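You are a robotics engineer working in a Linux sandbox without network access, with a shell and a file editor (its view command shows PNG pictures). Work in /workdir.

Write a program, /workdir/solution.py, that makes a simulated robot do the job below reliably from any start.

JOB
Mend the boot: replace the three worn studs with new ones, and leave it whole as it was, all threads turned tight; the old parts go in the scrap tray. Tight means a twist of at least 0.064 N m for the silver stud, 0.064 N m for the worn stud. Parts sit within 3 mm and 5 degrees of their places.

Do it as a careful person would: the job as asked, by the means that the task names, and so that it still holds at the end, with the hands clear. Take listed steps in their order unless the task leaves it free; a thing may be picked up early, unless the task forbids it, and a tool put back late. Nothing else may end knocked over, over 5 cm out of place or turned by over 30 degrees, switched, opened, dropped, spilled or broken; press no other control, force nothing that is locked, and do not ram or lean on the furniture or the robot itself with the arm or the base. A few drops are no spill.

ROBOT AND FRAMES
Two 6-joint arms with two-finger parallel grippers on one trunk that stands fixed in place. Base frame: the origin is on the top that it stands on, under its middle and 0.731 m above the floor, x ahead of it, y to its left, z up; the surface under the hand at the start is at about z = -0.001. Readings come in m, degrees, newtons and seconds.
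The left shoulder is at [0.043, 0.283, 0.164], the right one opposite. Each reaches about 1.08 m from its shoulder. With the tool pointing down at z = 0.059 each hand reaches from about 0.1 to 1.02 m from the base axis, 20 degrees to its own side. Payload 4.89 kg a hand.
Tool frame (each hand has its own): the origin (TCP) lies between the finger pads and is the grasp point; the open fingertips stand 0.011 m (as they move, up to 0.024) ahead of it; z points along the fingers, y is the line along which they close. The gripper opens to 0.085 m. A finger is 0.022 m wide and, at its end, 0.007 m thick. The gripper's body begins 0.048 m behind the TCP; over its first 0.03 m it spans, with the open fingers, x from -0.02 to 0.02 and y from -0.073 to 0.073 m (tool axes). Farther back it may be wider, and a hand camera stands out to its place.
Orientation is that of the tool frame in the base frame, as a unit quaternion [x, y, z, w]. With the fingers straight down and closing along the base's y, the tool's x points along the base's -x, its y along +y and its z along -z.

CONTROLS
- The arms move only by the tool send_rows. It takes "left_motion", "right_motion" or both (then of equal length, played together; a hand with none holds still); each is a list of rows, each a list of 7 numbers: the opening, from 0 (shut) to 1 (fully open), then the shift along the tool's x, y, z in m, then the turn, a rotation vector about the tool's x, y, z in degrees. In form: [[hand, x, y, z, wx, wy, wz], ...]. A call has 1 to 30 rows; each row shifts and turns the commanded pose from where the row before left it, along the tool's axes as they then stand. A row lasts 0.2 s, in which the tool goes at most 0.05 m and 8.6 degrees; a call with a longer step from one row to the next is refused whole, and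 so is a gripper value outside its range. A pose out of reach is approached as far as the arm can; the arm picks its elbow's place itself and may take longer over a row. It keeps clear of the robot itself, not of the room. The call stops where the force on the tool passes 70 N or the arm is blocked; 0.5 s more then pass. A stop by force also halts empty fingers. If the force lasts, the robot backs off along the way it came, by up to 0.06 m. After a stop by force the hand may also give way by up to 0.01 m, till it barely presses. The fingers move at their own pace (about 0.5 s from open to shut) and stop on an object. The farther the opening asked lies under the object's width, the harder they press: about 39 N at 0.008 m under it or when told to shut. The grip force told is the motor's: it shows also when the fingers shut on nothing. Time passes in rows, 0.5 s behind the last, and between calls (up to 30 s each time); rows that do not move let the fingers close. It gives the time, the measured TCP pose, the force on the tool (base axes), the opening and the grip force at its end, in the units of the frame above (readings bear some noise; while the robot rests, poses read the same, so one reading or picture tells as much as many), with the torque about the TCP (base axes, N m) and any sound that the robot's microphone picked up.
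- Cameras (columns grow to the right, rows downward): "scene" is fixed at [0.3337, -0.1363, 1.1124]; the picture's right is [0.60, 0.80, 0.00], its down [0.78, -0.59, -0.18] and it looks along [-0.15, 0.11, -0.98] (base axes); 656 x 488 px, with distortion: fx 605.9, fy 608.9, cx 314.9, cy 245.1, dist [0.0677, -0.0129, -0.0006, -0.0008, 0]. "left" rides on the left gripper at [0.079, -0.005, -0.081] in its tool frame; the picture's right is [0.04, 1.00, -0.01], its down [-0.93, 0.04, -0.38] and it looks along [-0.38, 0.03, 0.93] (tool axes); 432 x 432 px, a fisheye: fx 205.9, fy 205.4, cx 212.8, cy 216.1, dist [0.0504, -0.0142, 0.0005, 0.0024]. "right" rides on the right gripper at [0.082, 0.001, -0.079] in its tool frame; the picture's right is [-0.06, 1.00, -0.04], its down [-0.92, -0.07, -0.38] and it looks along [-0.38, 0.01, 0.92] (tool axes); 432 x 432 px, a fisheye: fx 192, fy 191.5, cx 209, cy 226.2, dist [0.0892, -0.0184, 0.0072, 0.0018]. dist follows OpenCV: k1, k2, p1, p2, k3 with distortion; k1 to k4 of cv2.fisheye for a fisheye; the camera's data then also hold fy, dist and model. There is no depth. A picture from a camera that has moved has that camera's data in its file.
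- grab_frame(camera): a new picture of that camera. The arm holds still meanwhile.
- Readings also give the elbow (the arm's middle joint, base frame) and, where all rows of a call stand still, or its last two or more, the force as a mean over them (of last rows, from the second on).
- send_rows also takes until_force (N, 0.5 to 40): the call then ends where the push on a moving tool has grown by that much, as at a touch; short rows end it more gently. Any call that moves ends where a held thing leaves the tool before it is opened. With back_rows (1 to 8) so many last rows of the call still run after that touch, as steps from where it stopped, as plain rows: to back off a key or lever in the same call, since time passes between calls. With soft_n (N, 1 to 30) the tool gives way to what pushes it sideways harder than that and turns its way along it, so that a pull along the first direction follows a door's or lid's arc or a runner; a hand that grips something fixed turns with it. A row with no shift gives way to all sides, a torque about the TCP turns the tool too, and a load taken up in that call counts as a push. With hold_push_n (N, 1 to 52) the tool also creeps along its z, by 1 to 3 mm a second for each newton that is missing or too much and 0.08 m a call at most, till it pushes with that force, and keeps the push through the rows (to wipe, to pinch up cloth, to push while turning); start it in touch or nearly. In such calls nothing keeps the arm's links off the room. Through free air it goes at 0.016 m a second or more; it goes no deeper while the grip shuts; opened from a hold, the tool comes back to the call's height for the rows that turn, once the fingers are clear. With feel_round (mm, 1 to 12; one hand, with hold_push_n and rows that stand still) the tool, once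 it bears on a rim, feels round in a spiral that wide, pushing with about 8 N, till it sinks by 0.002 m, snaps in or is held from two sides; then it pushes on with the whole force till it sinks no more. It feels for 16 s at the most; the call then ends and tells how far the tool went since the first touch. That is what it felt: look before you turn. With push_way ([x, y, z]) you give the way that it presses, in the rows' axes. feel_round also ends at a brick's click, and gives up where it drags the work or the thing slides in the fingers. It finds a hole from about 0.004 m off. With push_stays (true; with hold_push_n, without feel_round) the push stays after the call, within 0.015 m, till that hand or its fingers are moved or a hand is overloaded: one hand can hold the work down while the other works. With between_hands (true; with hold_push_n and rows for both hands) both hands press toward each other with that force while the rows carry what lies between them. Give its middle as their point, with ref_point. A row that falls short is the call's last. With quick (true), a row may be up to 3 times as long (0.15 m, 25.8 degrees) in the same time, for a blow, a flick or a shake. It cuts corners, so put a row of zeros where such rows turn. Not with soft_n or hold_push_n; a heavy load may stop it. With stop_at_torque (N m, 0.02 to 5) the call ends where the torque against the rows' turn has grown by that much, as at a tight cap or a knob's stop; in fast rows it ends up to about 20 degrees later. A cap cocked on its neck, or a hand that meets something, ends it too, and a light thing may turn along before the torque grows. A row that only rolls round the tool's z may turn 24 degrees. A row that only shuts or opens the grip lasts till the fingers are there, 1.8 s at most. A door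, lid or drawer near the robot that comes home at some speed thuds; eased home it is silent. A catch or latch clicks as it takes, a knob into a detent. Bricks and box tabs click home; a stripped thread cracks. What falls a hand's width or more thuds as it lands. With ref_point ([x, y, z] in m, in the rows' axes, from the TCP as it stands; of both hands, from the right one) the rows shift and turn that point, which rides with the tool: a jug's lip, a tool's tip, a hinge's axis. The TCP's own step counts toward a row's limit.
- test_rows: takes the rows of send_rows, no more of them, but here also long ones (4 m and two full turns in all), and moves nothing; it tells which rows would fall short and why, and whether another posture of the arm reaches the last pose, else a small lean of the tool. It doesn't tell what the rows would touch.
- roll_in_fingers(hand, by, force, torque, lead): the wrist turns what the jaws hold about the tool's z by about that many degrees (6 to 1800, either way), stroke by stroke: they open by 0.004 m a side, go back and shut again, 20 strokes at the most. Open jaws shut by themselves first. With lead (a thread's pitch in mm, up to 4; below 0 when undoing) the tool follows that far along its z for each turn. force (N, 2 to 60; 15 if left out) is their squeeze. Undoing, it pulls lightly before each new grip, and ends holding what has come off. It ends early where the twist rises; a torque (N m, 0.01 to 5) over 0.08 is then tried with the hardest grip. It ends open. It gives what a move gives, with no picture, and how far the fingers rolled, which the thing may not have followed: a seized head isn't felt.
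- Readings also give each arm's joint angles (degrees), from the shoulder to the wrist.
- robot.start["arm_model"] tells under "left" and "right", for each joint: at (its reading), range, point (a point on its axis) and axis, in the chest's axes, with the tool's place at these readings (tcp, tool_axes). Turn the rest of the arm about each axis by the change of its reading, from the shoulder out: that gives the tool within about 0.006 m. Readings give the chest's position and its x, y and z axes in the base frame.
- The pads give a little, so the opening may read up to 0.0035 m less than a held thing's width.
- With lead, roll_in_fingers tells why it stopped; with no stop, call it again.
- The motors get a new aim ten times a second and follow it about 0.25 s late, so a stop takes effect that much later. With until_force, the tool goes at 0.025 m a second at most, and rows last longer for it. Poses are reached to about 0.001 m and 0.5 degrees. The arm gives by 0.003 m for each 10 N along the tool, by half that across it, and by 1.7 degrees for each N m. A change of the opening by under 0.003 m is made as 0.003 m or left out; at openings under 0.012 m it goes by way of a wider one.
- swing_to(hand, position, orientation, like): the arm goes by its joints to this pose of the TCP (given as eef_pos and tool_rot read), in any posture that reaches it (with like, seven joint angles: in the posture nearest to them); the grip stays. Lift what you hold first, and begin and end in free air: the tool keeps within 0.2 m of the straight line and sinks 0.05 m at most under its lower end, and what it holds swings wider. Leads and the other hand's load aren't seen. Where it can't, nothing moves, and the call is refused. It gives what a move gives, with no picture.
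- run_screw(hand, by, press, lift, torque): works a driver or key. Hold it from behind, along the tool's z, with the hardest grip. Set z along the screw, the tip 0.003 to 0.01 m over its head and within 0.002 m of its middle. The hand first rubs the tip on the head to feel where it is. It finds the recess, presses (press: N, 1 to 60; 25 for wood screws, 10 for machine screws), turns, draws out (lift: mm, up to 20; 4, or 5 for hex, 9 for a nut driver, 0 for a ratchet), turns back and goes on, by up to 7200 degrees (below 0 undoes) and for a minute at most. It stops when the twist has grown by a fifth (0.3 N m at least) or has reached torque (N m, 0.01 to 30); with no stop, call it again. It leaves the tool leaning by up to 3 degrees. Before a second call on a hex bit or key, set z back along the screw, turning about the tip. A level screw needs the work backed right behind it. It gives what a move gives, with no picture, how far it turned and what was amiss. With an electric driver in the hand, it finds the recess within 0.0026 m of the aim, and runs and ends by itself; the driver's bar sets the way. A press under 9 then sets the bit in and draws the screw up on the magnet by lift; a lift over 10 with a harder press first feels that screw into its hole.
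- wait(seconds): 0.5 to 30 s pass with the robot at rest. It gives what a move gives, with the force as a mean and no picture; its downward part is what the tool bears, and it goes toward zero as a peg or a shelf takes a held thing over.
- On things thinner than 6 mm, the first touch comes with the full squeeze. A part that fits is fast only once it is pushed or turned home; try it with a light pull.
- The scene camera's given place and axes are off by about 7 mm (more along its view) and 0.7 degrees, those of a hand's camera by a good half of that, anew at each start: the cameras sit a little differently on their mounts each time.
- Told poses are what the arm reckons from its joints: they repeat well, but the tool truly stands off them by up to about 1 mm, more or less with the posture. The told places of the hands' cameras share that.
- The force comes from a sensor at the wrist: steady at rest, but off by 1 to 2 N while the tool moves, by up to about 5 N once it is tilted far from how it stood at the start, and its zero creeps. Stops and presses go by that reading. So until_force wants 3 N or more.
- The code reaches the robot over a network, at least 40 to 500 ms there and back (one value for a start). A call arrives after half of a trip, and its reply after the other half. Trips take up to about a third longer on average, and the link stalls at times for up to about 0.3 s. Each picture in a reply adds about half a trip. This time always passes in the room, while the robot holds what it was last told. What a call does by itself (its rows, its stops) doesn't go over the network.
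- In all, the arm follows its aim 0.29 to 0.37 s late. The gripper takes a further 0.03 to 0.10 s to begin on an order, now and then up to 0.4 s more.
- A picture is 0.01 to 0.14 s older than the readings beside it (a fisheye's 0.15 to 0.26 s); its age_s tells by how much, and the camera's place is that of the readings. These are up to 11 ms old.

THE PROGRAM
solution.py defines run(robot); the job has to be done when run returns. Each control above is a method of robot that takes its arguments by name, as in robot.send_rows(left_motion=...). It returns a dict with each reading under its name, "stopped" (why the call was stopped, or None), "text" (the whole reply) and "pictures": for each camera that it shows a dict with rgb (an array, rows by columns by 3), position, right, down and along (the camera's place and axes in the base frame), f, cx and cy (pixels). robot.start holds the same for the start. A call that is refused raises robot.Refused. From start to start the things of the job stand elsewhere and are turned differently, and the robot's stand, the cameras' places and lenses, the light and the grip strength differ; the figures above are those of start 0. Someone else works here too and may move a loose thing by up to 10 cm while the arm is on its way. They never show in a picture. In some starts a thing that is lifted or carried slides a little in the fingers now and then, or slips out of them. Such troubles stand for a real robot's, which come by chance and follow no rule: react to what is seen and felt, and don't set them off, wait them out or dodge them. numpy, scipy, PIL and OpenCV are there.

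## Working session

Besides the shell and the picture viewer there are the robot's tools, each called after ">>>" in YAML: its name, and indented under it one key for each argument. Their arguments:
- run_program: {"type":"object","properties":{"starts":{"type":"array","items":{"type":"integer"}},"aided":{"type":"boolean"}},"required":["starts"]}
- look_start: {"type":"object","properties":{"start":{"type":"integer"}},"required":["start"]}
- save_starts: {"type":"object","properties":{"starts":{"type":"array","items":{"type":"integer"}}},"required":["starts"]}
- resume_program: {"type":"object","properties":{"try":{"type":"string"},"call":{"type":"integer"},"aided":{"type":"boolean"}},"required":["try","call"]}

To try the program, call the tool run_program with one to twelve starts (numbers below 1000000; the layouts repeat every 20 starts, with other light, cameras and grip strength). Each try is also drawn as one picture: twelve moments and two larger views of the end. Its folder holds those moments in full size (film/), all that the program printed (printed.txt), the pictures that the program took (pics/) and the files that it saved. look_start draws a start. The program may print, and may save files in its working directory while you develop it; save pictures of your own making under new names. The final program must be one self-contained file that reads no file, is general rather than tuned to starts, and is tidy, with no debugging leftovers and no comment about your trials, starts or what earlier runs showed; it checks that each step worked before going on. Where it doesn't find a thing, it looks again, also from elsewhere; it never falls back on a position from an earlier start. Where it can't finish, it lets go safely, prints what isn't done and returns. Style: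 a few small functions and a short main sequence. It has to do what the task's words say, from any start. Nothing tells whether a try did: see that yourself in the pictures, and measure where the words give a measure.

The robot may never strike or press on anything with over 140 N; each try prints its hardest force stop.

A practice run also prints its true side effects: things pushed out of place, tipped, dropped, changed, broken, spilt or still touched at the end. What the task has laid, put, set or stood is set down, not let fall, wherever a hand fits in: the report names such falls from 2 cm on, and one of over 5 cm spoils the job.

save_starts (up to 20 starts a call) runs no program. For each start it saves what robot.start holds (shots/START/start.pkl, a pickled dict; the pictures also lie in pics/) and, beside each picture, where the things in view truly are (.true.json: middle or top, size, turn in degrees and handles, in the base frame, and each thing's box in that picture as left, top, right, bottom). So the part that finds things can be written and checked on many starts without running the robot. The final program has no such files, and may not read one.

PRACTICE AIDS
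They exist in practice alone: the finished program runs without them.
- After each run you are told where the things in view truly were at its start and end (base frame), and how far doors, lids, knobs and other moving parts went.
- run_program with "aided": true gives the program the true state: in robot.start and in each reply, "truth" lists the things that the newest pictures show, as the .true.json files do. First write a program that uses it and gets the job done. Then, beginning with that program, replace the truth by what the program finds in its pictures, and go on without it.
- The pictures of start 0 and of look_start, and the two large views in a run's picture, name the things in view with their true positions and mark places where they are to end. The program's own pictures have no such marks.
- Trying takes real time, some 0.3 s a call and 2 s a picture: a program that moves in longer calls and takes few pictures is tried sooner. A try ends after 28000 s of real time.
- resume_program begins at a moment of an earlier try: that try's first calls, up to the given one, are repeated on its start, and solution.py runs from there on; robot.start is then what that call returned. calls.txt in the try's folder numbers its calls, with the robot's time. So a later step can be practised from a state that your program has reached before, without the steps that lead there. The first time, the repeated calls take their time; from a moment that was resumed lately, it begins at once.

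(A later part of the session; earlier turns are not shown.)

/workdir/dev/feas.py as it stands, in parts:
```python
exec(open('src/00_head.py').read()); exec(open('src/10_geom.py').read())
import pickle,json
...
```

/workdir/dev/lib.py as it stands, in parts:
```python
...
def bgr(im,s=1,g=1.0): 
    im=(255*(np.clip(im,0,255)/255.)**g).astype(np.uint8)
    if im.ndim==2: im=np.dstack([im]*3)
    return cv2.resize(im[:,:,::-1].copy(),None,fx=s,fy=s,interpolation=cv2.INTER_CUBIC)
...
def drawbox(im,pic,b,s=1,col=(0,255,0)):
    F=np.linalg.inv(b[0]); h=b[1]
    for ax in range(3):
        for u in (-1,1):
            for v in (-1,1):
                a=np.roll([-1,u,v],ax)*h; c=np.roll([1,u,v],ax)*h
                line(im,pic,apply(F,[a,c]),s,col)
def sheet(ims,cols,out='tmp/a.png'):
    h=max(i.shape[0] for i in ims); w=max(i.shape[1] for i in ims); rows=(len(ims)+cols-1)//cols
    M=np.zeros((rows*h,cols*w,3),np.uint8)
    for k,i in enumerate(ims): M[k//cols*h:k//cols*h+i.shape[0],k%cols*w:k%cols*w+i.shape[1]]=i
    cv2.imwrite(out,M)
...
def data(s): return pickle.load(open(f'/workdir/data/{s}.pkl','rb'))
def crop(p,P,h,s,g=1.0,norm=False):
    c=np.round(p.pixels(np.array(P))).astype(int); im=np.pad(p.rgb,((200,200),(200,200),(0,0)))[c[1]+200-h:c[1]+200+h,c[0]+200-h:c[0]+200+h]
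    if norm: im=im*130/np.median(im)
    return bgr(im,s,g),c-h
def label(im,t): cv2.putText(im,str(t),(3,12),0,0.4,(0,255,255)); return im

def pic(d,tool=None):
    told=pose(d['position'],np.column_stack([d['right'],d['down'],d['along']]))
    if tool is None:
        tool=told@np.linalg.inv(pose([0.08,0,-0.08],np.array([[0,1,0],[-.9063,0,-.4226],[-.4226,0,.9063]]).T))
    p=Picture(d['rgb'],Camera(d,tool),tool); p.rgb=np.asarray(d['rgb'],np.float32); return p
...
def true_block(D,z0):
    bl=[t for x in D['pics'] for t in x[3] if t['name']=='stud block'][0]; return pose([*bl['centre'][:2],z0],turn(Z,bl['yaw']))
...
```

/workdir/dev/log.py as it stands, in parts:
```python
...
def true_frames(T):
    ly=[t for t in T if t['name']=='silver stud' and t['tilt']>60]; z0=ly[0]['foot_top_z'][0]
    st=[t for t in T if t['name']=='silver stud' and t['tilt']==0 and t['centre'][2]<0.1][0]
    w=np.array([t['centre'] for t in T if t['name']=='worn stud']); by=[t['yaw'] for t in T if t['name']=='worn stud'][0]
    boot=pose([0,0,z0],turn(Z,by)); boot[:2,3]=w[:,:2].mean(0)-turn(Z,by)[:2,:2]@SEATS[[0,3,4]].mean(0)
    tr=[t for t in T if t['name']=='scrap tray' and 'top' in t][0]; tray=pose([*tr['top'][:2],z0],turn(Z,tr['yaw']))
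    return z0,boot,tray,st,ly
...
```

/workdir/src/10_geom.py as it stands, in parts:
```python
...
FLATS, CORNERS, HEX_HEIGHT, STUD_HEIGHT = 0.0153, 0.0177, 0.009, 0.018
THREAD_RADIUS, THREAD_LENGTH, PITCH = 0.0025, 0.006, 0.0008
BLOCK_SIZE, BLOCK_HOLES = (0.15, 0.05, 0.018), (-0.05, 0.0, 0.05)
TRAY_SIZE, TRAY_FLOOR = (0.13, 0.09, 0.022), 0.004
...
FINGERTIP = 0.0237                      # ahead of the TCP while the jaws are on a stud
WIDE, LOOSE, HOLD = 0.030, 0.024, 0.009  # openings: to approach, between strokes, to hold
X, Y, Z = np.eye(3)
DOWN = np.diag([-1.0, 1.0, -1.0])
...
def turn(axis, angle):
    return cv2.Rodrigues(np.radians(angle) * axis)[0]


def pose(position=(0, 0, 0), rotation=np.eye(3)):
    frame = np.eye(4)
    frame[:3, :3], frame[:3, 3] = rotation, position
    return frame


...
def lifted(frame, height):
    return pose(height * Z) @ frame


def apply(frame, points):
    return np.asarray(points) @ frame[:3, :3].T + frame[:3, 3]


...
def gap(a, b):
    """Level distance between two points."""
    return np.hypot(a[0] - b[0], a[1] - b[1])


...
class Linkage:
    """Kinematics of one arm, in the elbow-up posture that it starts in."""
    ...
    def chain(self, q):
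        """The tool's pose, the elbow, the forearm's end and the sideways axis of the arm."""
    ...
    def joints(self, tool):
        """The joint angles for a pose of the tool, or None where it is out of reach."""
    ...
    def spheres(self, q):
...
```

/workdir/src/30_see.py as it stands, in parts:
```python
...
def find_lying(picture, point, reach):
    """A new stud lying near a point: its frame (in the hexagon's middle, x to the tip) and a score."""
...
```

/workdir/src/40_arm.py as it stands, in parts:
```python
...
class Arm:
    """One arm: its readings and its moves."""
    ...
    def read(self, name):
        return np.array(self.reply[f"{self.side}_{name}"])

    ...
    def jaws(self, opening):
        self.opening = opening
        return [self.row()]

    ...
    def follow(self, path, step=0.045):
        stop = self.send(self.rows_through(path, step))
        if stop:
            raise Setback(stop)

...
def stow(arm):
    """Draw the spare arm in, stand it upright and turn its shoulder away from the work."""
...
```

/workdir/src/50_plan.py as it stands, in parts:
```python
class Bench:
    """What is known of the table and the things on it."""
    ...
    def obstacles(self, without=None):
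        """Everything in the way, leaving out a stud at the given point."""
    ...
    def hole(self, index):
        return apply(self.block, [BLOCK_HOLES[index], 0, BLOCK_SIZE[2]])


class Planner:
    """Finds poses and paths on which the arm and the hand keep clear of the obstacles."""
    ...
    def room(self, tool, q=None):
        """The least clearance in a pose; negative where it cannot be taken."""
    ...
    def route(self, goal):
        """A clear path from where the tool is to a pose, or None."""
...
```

>>> run_program:
  starts: [0,4,10,18]
  aided: true

```text
start 0: the program ran to its end; ended at 101 s after 56 calls; force stops 0; side effects: none; picture: runs/017_start0/film.png
truly, at the start (base frame, m): silver stud middle [0.16, -0.243, 0.006], turned -74.0 degrees; silver stud middle [0.302, 0.173, 0.152], turned -87.0 degrees; silver stud middle [0.258, 0.045, 0.152], turned -87.0 degrees; silver stud middle [0.248, -0.186, 0.023], turned -38.0 degrees; silver stud middle [0.154, -0.125, 0.006], turned -16.0 degrees; silver stud middle [0.31, -0.013, 0.152], turned -87.0 degrees; worn stud middle [0.261, 0.171, 0.152], turned -87.0 degrees; worn stud middle [0.316, 0.047, 0.152], turned -87.0 degrees; worn stud middle [0.264, -0.015, 0.152], turned -87.0 degrees; scrap tray top [0.386, -0.136, 0.003], turned -119.0 degrees; rugby boot middle [0.286, 0.074, 0.072], turned -87.0 degrees
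truly, at the end (base frame, m): silver stud middle [0.16, -0.243, 0.006], turned -74.0 degrees; silver stud middle [0.302, 0.173, 0.152], turned -87.0 degrees; silver stud middle [0.258, 0.045, 0.152], turned -87.0 degrees; silver stud middle [0.248, -0.186, 0.023], turned -38.0 degrees; silver stud middle [0.154, -0.125, 0.006], turned -16.0 degrees; silver stud middle [0.31, -0.013, 0.152], turned -87.0 degrees; worn stud middle [0.261, 0.171, 0.152], turned -87.0 degrees; worn stud middle [0.316, 0.047, 0.152], turned -87.0 degrees; worn stud middle [0.264, -0.015, 0.152], turned -87.0 degrees; scrap tray top [0.386, -0.136, 0.003], turned -119.0 degrees; scrap tray middle [0.386, -0.136, 0.01], turned -119.0 degrees; rugby boot middle [0.286, 0.074, 0.072], turned -87.0 degrees; stud block middle [0.248, -0.186, 0.008], turned -102.0 degrees

start 4: the program ran to its end; ended at 97 s after 53 calls; force stops 0; side effects: none; picture: runs/017_start4/film.png
truly, at the start (base frame, m): silver stud middle [0.165, -0.347, 0.002], turned -100.0 degrees; silver stud middle [0.312, 0.076, 0.147], turned -94.0 degrees; silver stud middle [0.254, -0.047, 0.147], turned -94.0 degrees; silver stud middle [0.271, -0.275, 0.018], turned -6.0 degrees; silver stud middle [0.192, -0.195, 0.002], turned 56.0 degrees; silver stud middle [0.299, -0.11, 0.147], turned -94.0 degrees; worn stud middle [0.271, 0.079, 0.147], turned -94.0 degrees; worn stud middle [0.312, -0.05, 0.147], turned -94.0 degrees; worn stud middle [0.253, -0.107, 0.147], turned -94.0 degrees; scrap tray top [0.398, -0.283, -0.002], turned -93.0 degrees; rugby boot middle [0.285, -0.02, 0.067], turned -94.0 degrees
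truly, at the end (base frame, m): silver stud middle [0.165, -0.347, 0.002], turned -100.0 degrees; silver stud middle [0.312, 0.076, 0.147], turned -94.0 degrees; silver stud middle [0.271, -0.275, 0.018], turned -6.0 degrees; silver stud middle [0.192, -0.195, 0.002], turned 56.0 degrees; worn stud middle [0.271, 0.079, 0.147], turned -94.0 degrees; scrap tray top [0.398, -0.283, -0.002], turned -93.0 degrees; stud block middle [0.271, -0.275, 0.003], turned -75.0 degrees; scrap tray middle [0.398, -0.283, 0.005], turned -93.0 degrees; rugby boot middle [0.285, -0.02, 0.067], turned -94.0 degrees

start 10: the program ran to its end; ended at 102 s after 56 calls; force stops 0; side effects: none; picture: runs/017_start10/film.png
truly, at the start (base frame, m): silver stud middle [0.085, -0.153, 0.005], turned -149.0 degrees; silver stud middle [0.203, 0.116, 0.151], turned -86.0 degrees; silver stud middle [0.163, -0.013, 0.151], turned -86.0 degrees; silver stud middle [0.141, -0.26, 0.021], turned 48.0 degrees; silver stud middle [0.084, -0.113, 0.005], turned 71.0 degrees; silver stud middle [0.216, -0.069, 0.151], turned -86.0 degrees; worn stud middle [0.162, 0.113, 0.151], turned -86.0 degrees; worn stud middle [0.221, -0.009, 0.151], turned -86.0 degrees; worn stud middle [0.17, -0.073, 0.151], turned -86.0 degrees; scrap tray top [0.272, -0.252, 0.001], turned -85.0 degrees; scrap tray middle [0.272, -0.252, 0.008], turned -85.0 degrees
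truly, at the end (base frame, m): silver stud middle [0.085, -0.153, 0.005], turned -149.0 degrees; silver stud middle [0.203, 0.116, 0.151], turned -86.0 degrees; silver stud middle [0.163, -0.013, 0.151], turned -86.0 degrees; silver stud middle [0.141, -0.26, 0.021], turned 48.0 degrees; silver stud middle [0.084, -0.113, 0.005], turned 71.0 degrees; silver stud middle [0.216, -0.069, 0.151], turned -86.0 degrees; worn stud middle [0.162, 0.113, 0.151], turned -86.0 degrees; worn stud middle [0.221, -0.009, 0.151], turned -86.0 degrees; worn stud middle [0.17, -0.073, 0.151], turned -86.0 degrees; scrap tray top [0.272, -0.252, 0.001], turned -85.0 degrees; rugby boot middle [0.19, 0.017, 0.071], turned -86.0 degrees; scrap tray middle [0.272, -0.252, 0.008], turned -85.0 degrees; stud block middle [0.141, -0.26, 0.006], turned -83.0 degrees

start 18: the program ran to its end; ended at 112 s after 56 calls; force stops 0; side effects: none; picture: runs/017_start18/film.png
truly, at the start (base frame, m): silver stud middle [0.204, -0.312, 0.0], turned 155.0 degrees; silver stud middle [0.308, 0.192, 0.145], turned -98.0 degrees; silver stud middle [0.241, 0.074, 0.145], turned -98.0 degrees; silver stud middle [0.186, -0.158, 0.016], turned -171.0 degrees; silver stud middle [0.133, 0.029, 0.0], turned 178.0 degrees; silver stud middle [0.281, 0.008, 0.145], turned -98.0 degrees; worn stud middle [0.268, 0.198, 0.145], turned -98.0 degrees; worn stud middle [0.299, 0.066, 0.145], turned -98.0 degrees; worn stud middle [0.236, 0.014, 0.145], turned -98.0 degrees; scrap tray top [0.326, -0.139, -0.004], turned -103.0 degrees
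truly, at the end (base frame, m): silver stud middle [0.204, -0.312, 0.0], turned 155.0 degrees; silver stud middle [0.308, 0.192, 0.145], turned -98.0 degrees; silver stud middle [0.241, 0.074, 0.145], turned -98.0 degrees; silver stud middle [0.186, -0.158, 0.016], turned -171.0 degrees; silver stud middle [0.133, 0.029, 0.0], turned 178.0 degrees; silver stud middle [0.281, 0.008, 0.145], turned -98.0 degrees; worn stud middle [0.268, 0.198, 0.145], turned -98.0 degrees; worn stud middle [0.299, 0.066, 0.145], turned -98.0 degrees; worn stud middle [0.236, 0.014, 0.145], turned -98.0 degrees; scrap tray top [0.326, -0.139, -0.004], turned -103.0 degrees; scrap tray middle [0.326, -0.139, 0.003], turned -103.0 degrees; rugby boot middle [0.274, 0.098, 0.066], turned -98.0 degrees; stud block middle [0.186, -0.158, 0.001], turned -61.0 degrees
```

```bash
cd /workdir && for s in 0 4 10 18; do echo == $s; grep -v picture runs/017_start$s/log.txt | cut -c1-330; done
```

```text
== 0
boot err [-0.0043  0.0021 -0.004 ]
cal 13 [ 0.06 -0.15  0.1   0.23  0.45 -0.2  -0.58  0.05  0.23  0.24  0.38 -0.68 -0.1  -0.07 -0.24 -0.13  0.19 -0.02 -0.33  0.56 -0.43  0.06  0.11 -0.51 -0.    0.63 -0.17  0.24  0.21  0.2   0.17 -0.17] height 0.00012247662666164082
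[0, 3, 4] boot err [ 0.0002 -0.0004  0.0011] z0 -0.001
holes -150 [array([ 238.02, -232.29]), array([ 258.05, -139.71])] stud (array([ 0.2485, -0.1854,  0.0231]), np.float32(0.43072337), np.float64(-7.928413053892417)) [0.248, -0.186, 0.023] -38.0
holes -60 [array([ 238.  , -232.33]), array([ 258.43, -139.61])] stud (array([ 0.2484, -0.1859,  0.0231]), np.float32(0.45305738), np.float64(-7.714270592911373)) [0.248, -0.186, 0.023] -38.0
holes 30 [array([ 237.86, -232.41]), array([ 258.16, -139.7 ])] stud (array([ 0.2481, -0.186 ,  0.0231]), np.float32(0.48308858), np.float64(-8.831811198023496)) [0.248, -0.186, 0.023] -38.0
lying [ 0.6282 -0.6489  1.7725] -1.0000000000000142 0.6772108476697689
lying [ 0.0889 -0.5082  1.7725] 1.0000000000000107 0.7210217458861214
touch -0.0014224766266616416
real 78.16226935386658
== 4
boot err [ 0.0064 -0.0021  0.001 ]
cal 13 [-0.3  -0.28 -0.42  0.51  0.37  0.19 -0.4  -0.2   0.11  0.37  0.33 -0.09 -0.32 -0.02  0.66  0.26  0.45 -0.34  0.05  0.03 -0.52 -0.05  0.02 -0.2   0.07 -0.02 -0.01 -0.28 -0.3   0.05  0.21  0.07] height -0.005777489983705095
[0, 3, 4] boot err [0.0007 0.0001 0.0002] z0 -0.006
holes -150 [array([ 284.55, -320.53]), array([ 259.82, -228.43])] stud (array([ 0.2721, -0.2748,  0.0172]), np.float32(0.46290243), np.float64(24.727630984060198)) [0.271, -0.275, 0.018] -6.0
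holes -60 [array([ 284.22, -320.3 ]), array([ 259.8 , -228.23])] stud (array([ 0.2721, -0.2738,  0.0172]), np.float32(0.4669797), np.float64(25.23770934217983)) [0.271, -0.275, 0.018] -6.0
holes 30 [array([ 284.4 , -320.36]), array([ 259.6 , -228.33])] stud (array([ 0.272 , -0.2741,  0.0172]), np.float32(0.48728186), np.float64(23.202627174309313)) [0.271, -0.275, 0.018] -6.0
lying [ 0.3938  1.0476 -0.1275] -1.0 0.7225898999188628
lying [ 1.257   0.458  -0.1275] 1.000000000000007 0.674152995947571
Traceback (most recent call last):
  File "solution.py", line 705, in run
    try: _run(robot)
         ~~~~^^^^^^^
  File "solution.py", line 699, in run
    g=pose([0.45,0.0,b.height+FINGERTIP],DOWN); Planner(a,b.obstacles()).go([(0,lifted(g,0.02))]); print('touch',a.lower(g,0.005))
                                                ~~~~~~~~~~~~~~~~~~~~~~~~~~~^^^^^^^^^^^^^^^^^^^^^^
  File "solution.py", line 563, in go
    raise Setback("no clear way for the arm")
<run_path>.Setback: no clear way for the arm

== 10
boot err [-0.0002  0.0032 -0.002 ]
cal 15 [-0.09 -0.21 -0.16  0.19  0.18  0.39 -0.41 -0.31  0.14  0.83  0.26 -0.12 -0.23 -0.17  0.19  0.04  0.31  0.    0.05 -0.15 -0.37  0.09  0.09 -0.06  0.   -0.06  0.26  0.15 -0.26 -0.1  -0.16  0.1  -0.09
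 -0.11  0.13 -0.15] height -0.002181724986321856
[0, 3, 4] boot err [ 0.0003 -0.0001  0.0008] z0 -0.003
holes -150 [array([ 146.65, -307.39]), array([ 134.89, -212.96])] stud (array([ 0.1408, -0.2611,  0.0208]), np.float32(0.5445689), np.float64(18.620751699956323)) [0.141, -0.26, 0.021] 48.0
holes -60 [array([ 146.34, -307.52]), array([ 134.86, -213.36])] stud (array([ 0.1408, -0.2603,  0.0208]), np.float32(0.5232085), np.float64(20.317842858797277)) [0.141, -0.26, 0.021] 48.0
holes 30 [array([ 146.62, -307.65]), array([ 134.95, -213.11])] stud (array([ 0.1406, -0.2604,  0.0208]), np.float32(0.5369102), np.float64(18.458509194499705)) [0.141, -0.26, 0.021] 48.0
lying [-0.2321 -0.2349  0.4683] 1.0 0.7137288707530215
lying [ 0.0976 -0.3196  0.4683] -2.0 0.7018421232545128
touch -0.0008182750136781422
real 79.69917321205139
== 18
boot err [-0.0042 -0.0031  0.003 ]
cal 13 [-0.05  0.08 -0.4   0.09  0.24  0.15 -0.03  0.1   0.3   0.57  0.29 -0.19 -0.05 -0.67  0.03 -0.51  0.39  0.2  -0.3   0.16 -0.2  -0.05 -0.1  -0.07 -0.12  0.01  0.05 -0.03  0.13 -0.1  -0.12 -0.12] height -0.006798981755140956
[0, 3, 4] boot err [-0.0002 -0.0004  0.0012] z0 -0.008
holes -150 [array([ 209.21, -199.55]), array([ 162.88, -116.71])] stud (array([ 0.1861, -0.1582,  0.0162]), np.float32(0.4766596), np.float64(-19.340322940760284)) [0.186, -0.158, 0.016] -171.0
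holes -60 [array([ 209.42, -199.4 ]), array([ 163.27, -116.42])] stud (array([ 0.1864, -0.1575,  0.0162]), np.float32(0.48241282), np.float64(-20.466794639699625)) [0.186, -0.158, 0.016] -171.0
holes 30 [array([ 209.52, -199.79]), array([ 163.12, -116.86])] stud (array([ 0.1862, -0.1574,  0.0162]), np.float32(0.5080354), np.float64(-21.895229438357664)) [0.186, -0.158, 0.016] -171.0
lying [ 0.4697 -0.2699  0.851 ] 1.0 0.6453701675470386
lying [-0.0198  0.3462  0.851 ] 1.0 0.6519221213779279
touch -0.0013010182448590438
real 84.13058710098267
```

```bash
cd /workdir && sed -i 's/(-0.05, 0.0, 0.05)/(-0.0475, 0.0, 0.0475)/' src/10_geom.py && cat > src/70_handle.py <<'E'
# ---------------------------------------------------------------- handling loose studs

def side_grip(stud, tilt, ahead):
    """The tool across a lying stud, leaning towards the frame's x, with the pads' lowest corner
    just above the ground and that far ahead of the frame's origin."""
    axes = turn(Y, tilt) @ turn(Z, 180) @ DOWN
    corner = axes @ [np.copysign(PAD_WIDTH / 2, tilt), 0, FINGERTIP]
    return stud @ pose([ahead, 0, PAD_GAP - FLATS / 2] - corner, axes)


def standing_grip(stud, tilt):
    """A grip on the hexagon's front half, which leaves the thread free to go into a hole."""
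    return side_grip(stud, tilt, (FLATS / 2 - PAD_GAP) / np.tan(np.radians(tilt)) - 0.0005)


def carrying_grips(stud):
    """(cost, pose) of the grips by which a lying stud can be carried: by its sides or by its ends."""
    return [(abs(tilt) / 40 + yaw % 180 / 90,
             side_grip(stud @ pose(0.0015 * X, turn(Z, yaw)), tilt, np.copysign(0.011 - abs(tilt) * 0.00024, tilt)))
            for yaw in (0, 90, 180, 270) for tilt in (-45, -30, -15, 0, 15, 30)]


E
python3 - <<'E'
s=open('src/10_geom.py').read()
s=s.replace("WIDE, LOOSE, HOLD = 0.030, 0.024, 0.009  # openings: to approach, between strokes, to hold\n","PAD_WIDTH, PAD_GAP = 0.022, 0.0007       # and the gap kept between a pad and the table\nWIDE, LOOSE, HOLD = 0.030, 0.024, 0.009  # openings: to approach, between strokes, to hold\n")
open('src/10_geom.py','w').write(s)
E
cat >> dev/lib.py <<'E'
class Fake:
    """kinematic stand-in"""
    def __init__(s,start):
        s.start=start; s.rep=dict(start); s.L={k:Linkage(start,k) for k in ('left','right')}; s.rows=0
    def put(s,k,T):
        q=s.L[k].joints(T); assert q is not None
        s.rep=dict(s.rep,**{k+'_eef_pos':T[:3,3],k+'_tool_rot':Rotation.from_matrix(T[:3,:3]).as_quat(),k+'_joint angles':np.insert(q,2,0),'stopped':None})
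    def send_rows(s,**kw):
        k='left' if 'left_motion' in kw else 'right'; T=pose(s.rep[k+'_eef_pos'],Rotation.from_quat(s.rep[k+'_tool_rot']).as_matrix())
        for r in kw[k+'_motion']: T=T@pose(r[1:4],Rotation.from_rotvec(r[4:],degrees=True).as_matrix()); s.rows+=1
        s.put(k,T); s.rep[k+'_gripper_width']=r[0]*0.085; return s.rep
def fake(s):
    D=data(s); z0,boot,tray,st,ly=true_frames(D['start']['truth']); R=Fake(D['start']); r=Arm(R,'right'); a=Arm(R,'left')
    stow(r); a.jaws(WIDE); a.follow([pose([0.4,0.1,0.33],DOWN)])
    b=Bench(r); b.height=z0; b.boot=boot; b.tray=tray; b.block=true_block(D,z0)
    studs=[pose([*t['centre'][:2],z0+FLATS/2],turn(Z,t['yaw']))@pose(-0.0015*X) for t in ly]; b.loose=[f[:3,3] for f in studs]
    return a,b,studs
E
cat > tmp/t.py <<'E'
exec(open('dev/lib.py').read()); import time
for s in range(20):
    a,b,studs=fake(s); out=f'{s:2}'; b.filled={1}
    for F in studs:
        P=Planner(a,b.obstacles(F[:3,3]))
        ok=lambda g: P.room(lifted(g,0.005))>0.002 and P.route(lifted(g,0.025)) is not None
        out+=' | '+''.join('-+'[int(ok(standing_grip(F,t)))] for t in (22,25,30,35))+' carry %2d'%sum(ok(g) for c,g in carrying_grips(F))
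    b.loose=[]
    for i in (0,2):
        P=Planner(a,b.obstacles(b.hole(i)))
        out+=' | hole'
        for t in (25,30):
            g=standing_grip(pose(),t)
            az=[y for y in range(-180,180,10) if P.room(lifted(pose(b.hole(i)+Z*HEX_HEIGHT/2,turn(Z,y)@turn(Y,-90))@g,0.008))>0.003]
            out+=f' {len(az):2}'
    print(out)
E
python3 tmp/t.py
```

```text
Traceback (most recent call last):
  File "/workdir/tmp/t.py", line 3, in <module>
    a,b,studs=fake(s); out=f'{s:2}'; b.filled={1}
              ~~~~^^^
  File "<string>", line 73, in fake
  File "/workdir/src/40_arm.py", line 116, in stow
    arm.follow(arm.sweep(arm.joints, np.array(q, float)))
    ~~~~~~~~~~^^^^^^^^^^^^^^^^^^^^^^^^^^^^^^^^^^^^^^^^^^^
  File "/workdir/src/40_arm.py", line 75, in follow
    stop = self.send(self.rows_through(path, step))
  File "/workdir/src/40_arm.py", line 56, in send
    self.reply = self.robot.send_rows(**{f"{self.side}_motion": rows[first:first + 30]}, **options)
                 ~~~~~~~~~~~~~~~~~~~~^^^^^^^^^^^^^^^^^^^^^^^^^^^^^^^^^^^^^^^^^^^^^^^^^^^^^^^^^^^^^^
  File "<string>", line 70, in send_rows
  File "<string>", line 65, in put
AssertionError
```

```bash
cd /workdir && python3 - <<'E'
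s=open('dev/lib.py').read()
s=s.replace("    stow(r); a.jaws(WIDE)","    T=r.linkage.chain([90,0,18,18,90,90])[0]; r.reply=dict(r.reply,**{'right_eef_pos':T[:3,3],'right_tool_rot':Rotation.from_matrix(T[:3,:3]).as_quat(),'right_joint angles':[90,0,0,18,18,90,90]})\n    a.jaws(WIDE)")
open('dev/lib.py','w').write(s)
E
python3 tmp/t.py
```

```text
 0 | ---- carry 15 | ++++ carry 18 | hole  6  7 | hole  2  4
 1 | ++++ carry 17 | ---- carry  0 | hole  4  7 | hole  4  5
 2 | ++++ carry 16 | ++++ carry 19 | hole 10 11 | hole  6  7
 3 | ---- carry  1 | ++++ carry 18 | hole  7 10 | hole  4  5
 4 | ---- carry  2 | ---- carry  6 | hole  0  0 | hole  2  2
 5 | ---- carry  9 | ++++ carry 13 | hole 11 10 | hole  7  8
 6 | ---- carry  1 | +--- carry  6 | hole  8  9 | hole  7 10
 7 | ---- carry  0 | ++-- carry 13 | hole  9 12 | hole  3  6
 8 | ---- carry  2 | ---- carry  0 | hole  8 10 | hole  7  7
 9 | +--- carry 17 | ++++ carry 17 | hole  6  8 | hole  2  1
10 | ++++ carry 11 | ---- carry  8 | hole  7  8 | hole  6  6
11 | ---- carry  0 | ++++ carry 15 | hole 10 11 | hole 10 12
12 | ---- carry  0 | ---- carry  0 | hole  9  9 | hole  7  9
13 | ++-- carry  9 | +--- carry 15 | hole  7  8 | hole  6  7
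14 | ++++ carry 11 | ---- carry  4 | hole 12 13 | hole  4  7
15 | ---- carry 15 | ---- carry 17 | hole  9  9 | hole  7  8
16 | ---- carry  4 | ---- carry  2 | hole  0  1 | hole  1  1
17 | ++-- carry 11 | ++++ carry  8 | hole  0  0 | hole  1  1
18 | ++++ carry 19 | ---- carry  0 | hole  9 10 | hole  9 12
19 | ++++ carry 16 | ---- carry 17 | hole  6 10 | hole  2  2
```

```bash
cd /workdir && cat >> dev/lib.py <<'E'
def why(P,tool):
    a=P.arm; q=a.linkage.joints(tool)
    if q is None: return 'ik'
    if P.room(tool)==-1: return f'q4={q[3]:.0f},q5={q[4]:.0f}'
    links=a.linkage.spheres(q); S=np.vstack([np.c_[apply(tool,P.hand[:,:3]),P.hand[:,3]],links+[0,0,0,0.005]])
    O=P.obstacles; local=S[:,:3]@O.frames[:,:3,:3].transpose(0,2,1)+O.frames[:,None,:3,3]; out=np.abs(local)-O.halves[:,None]
    d=np.linalg.norm(np.maximum(out,0),axis=2)+np.minimum(out.max(2),0)-O.roundings[:,None]-S[:,3]
    i,j=np.unravel_index(d.argmin(),d.shape); n=len(P.hand)
    return '%.0fmm %s vs %s'%(d.min()*1000,'hand'+str(P.hand[j,:3].round(2)) if j<n else f'link{j-n}',(O.halves[i]+O.roundings[i]).round(3))
E
cat > tmp/t.py <<'E'
exec(open('dev/lib.py').read()); import time
for s in (1,3,4,6,7,8,11,12,16,17,18):
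    a,b,studs=fake(s); b.filled={1}
    for F in studs:
        P=Planner(a,b.obstacles(F[:3,3])); G=[lifted(g,0.005) for c,g in carrying_grips(F)]; R=np.array([P.room(g) for g in G])
        n=sum(P.route(lifted(g,0.02)) is not None for g,r in zip(G,R) if r>0.002)
        if n<3: print(s,F[:2,3],'free',(R>0.002).sum(),'routed',n,'best',R.argmax()//6*90,R.argmax()%6*15-45,why(P,G[R.argmax()]))
    if s in (4,16,17):
        P=Planner(a,b.obstacles(b.hole(0))); g=standing_grip(pose(),30)
        print('  hole',b.hole(0),[(y,why(P,lifted(pose(b.hole(0)+Z*HEX_HEIGHT/2,turn(Z,y)@turn(Y,-90))@g,0.008))) for y in range(120,300,20)])
E
python3 tmp/t.py
```

```text
1 [ 0.1775 -0.3388] free 0 routed 0 best 90 -15 -2mm hand[-0.01  0.02  0.02] vs [0.1  0.1  0.01]
3 [ 0.0939 -0.068 ] free 1 routed 1 best 270 15 6mm hand[ 0.01 -0.02  0.02] vs [1.    1.    0.498]
4 [ 0.1653 -0.3455] free 2 routed 2 best 90 30 2mm hand[0.01 0.02 0.02] vs [0.1  0.1  0.01]
  hole [ 0.2587 -0.2291  0.012 ] [(120, 'ik'), (140, 'ik'), (160, '-17mm link15 vs [0.2 1.  0.5]'), (180, '-13mm link15 vs [0.2 1.  0.5]'), (200, '-1mm hand[ 0.    0.05 -0.07] vs [0.031 0.032 0.025]'), (220, '-13mm hand[ 0.    0.   -0.09] vs [0.031 0.032 0.025]'), (240, 'q4=174,q5=32'), (260, 'q4=210,q5=45'), (280, 'q4=226,q5=66')]
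6 [ 0.1176 -0.0066] free 1 routed 1 best 90 -45 3mm hand[ 0.   -0.04 -0.05] vs [0.098 0.026 0.016]
7 [0.1562 0.0543] free 0 routed 0 best 180 0 -4mm hand[ 0.    0.05 -0.07] vs [0.055 0.047 0.04 ]
8 [ 0.1274 -0.0624] free 2 routed 2 best 90 0 5mm hand[-0.01 -0.02  0.02] vs [1.    1.    0.499]
8 [ 0.1828 -0.2968] free 0 routed 0 best 90 -15 -1mm hand[0.01 0.02 0.02] vs [0.075 0.025 0.009]
11 [ 0.1797 -0.1118] free 0 routed 0 best 90 -30 -3mm hand[-0.    0.02  0.01] vs [0.075 0.025 0.009]
12 [ 0.1418 -0.1713] free 0 routed 0 best 270 -45 2mm hand[0.01 0.02 0.02] vs [0.075 0.025 0.009]
12 [ 0.2255 -0.1916] free 0 routed 0 best 270 -45 -3mm hand[ 0.   -0.02  0.02] vs [0.075 0.025 0.009]
16 [ 0.1755 -0.117 ] free 2 routed 2 best 0 15 6mm hand[ 0.01 -0.02  0.02] vs [1.    1.    0.498]
  hole [ 0.2397 -0.3081  0.015 ] [(120, 'ik'), (140, 'ik'), (160, 'ik'), (180, '-5mm link15 vs [0.2 1.  0.5]'), (200, '-4mm hand[ 0.    0.05 -0.07] vs [0.031 0.032 0.025]'), (220, '-31mm link18 vs [0.012 0.012 0.012]'), (240, 'q4=179,q5=35'), (260, 'q4=207,q5=50'), (280, 'q4=218,q5=72')]
  hole [ 0.2628 -0.2262  0.013 ] [(120, 'ik'), (140, 'ik'), (160, '-20mm link15 vs [0.2 1.  0.5]'), (180, '-17mm link15 vs [0.2 1.  0.5]'), (200, '-9mm hand[ 0.    0.05 -0.07] vs [0.031 0.032 0.025]'), (220, '-24mm hand[ 0.    0.   -0.09] vs [0.031 0.032 0.025]'), (240, 'q4=173,q5=32'), (260, 'q4=209,q5=44'), (280, 'q4=226,q5=66')]
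18 [0.1345 0.0289] free 0 routed 0 best 270 -45 -10mm hand[ 0.   -0.05 -0.07] vs [0.098 0.026 0.016]
```

```bash
cd /workdir && cat > tmp/t.py <<'E'
exec(open('dev/lib.py').read()); import time
ims=[]
for s,k in ((1,1),(4,0),(8,1),(11,0),(12,0),(12,1),(3,0),(6,0),(7,0),(18,1),(16,1),(8,0)):
    a,b,studs=fake(s); D=data(s); L=[x for x in D['pics'] if x[0]=='lying']; p=pic(L[2*k][1],L[2*k][2]); F=studs[k]
    G,sc=find_lying(p,F[:3,3],0.012); p.tool=pose((F-G)[:3,3])@p.tool
    if s in (1,4,11,12) or (s,k)==(8,1):
        im,o=crop(p,F[:3,3],57,3)
    else:
        im=bgr(p.rgb,0.8,0.6); O=b.obstacles()
        for i in range(len(O.frames)):
            if O.halves[i].max()<0.2 and O.halves[i].max()>0 and gap(np.linalg.inv(O.frames[i])[:3,3],F[:3,3])<0.19: drawbox(im,p,(O.frames[i],O.halves[i]+O.roundings[i]),0.8)
    ims.append(label(im,s))
sheet(ims,4)
E
python3 tmp/t.py
```

```text
(no output)
```

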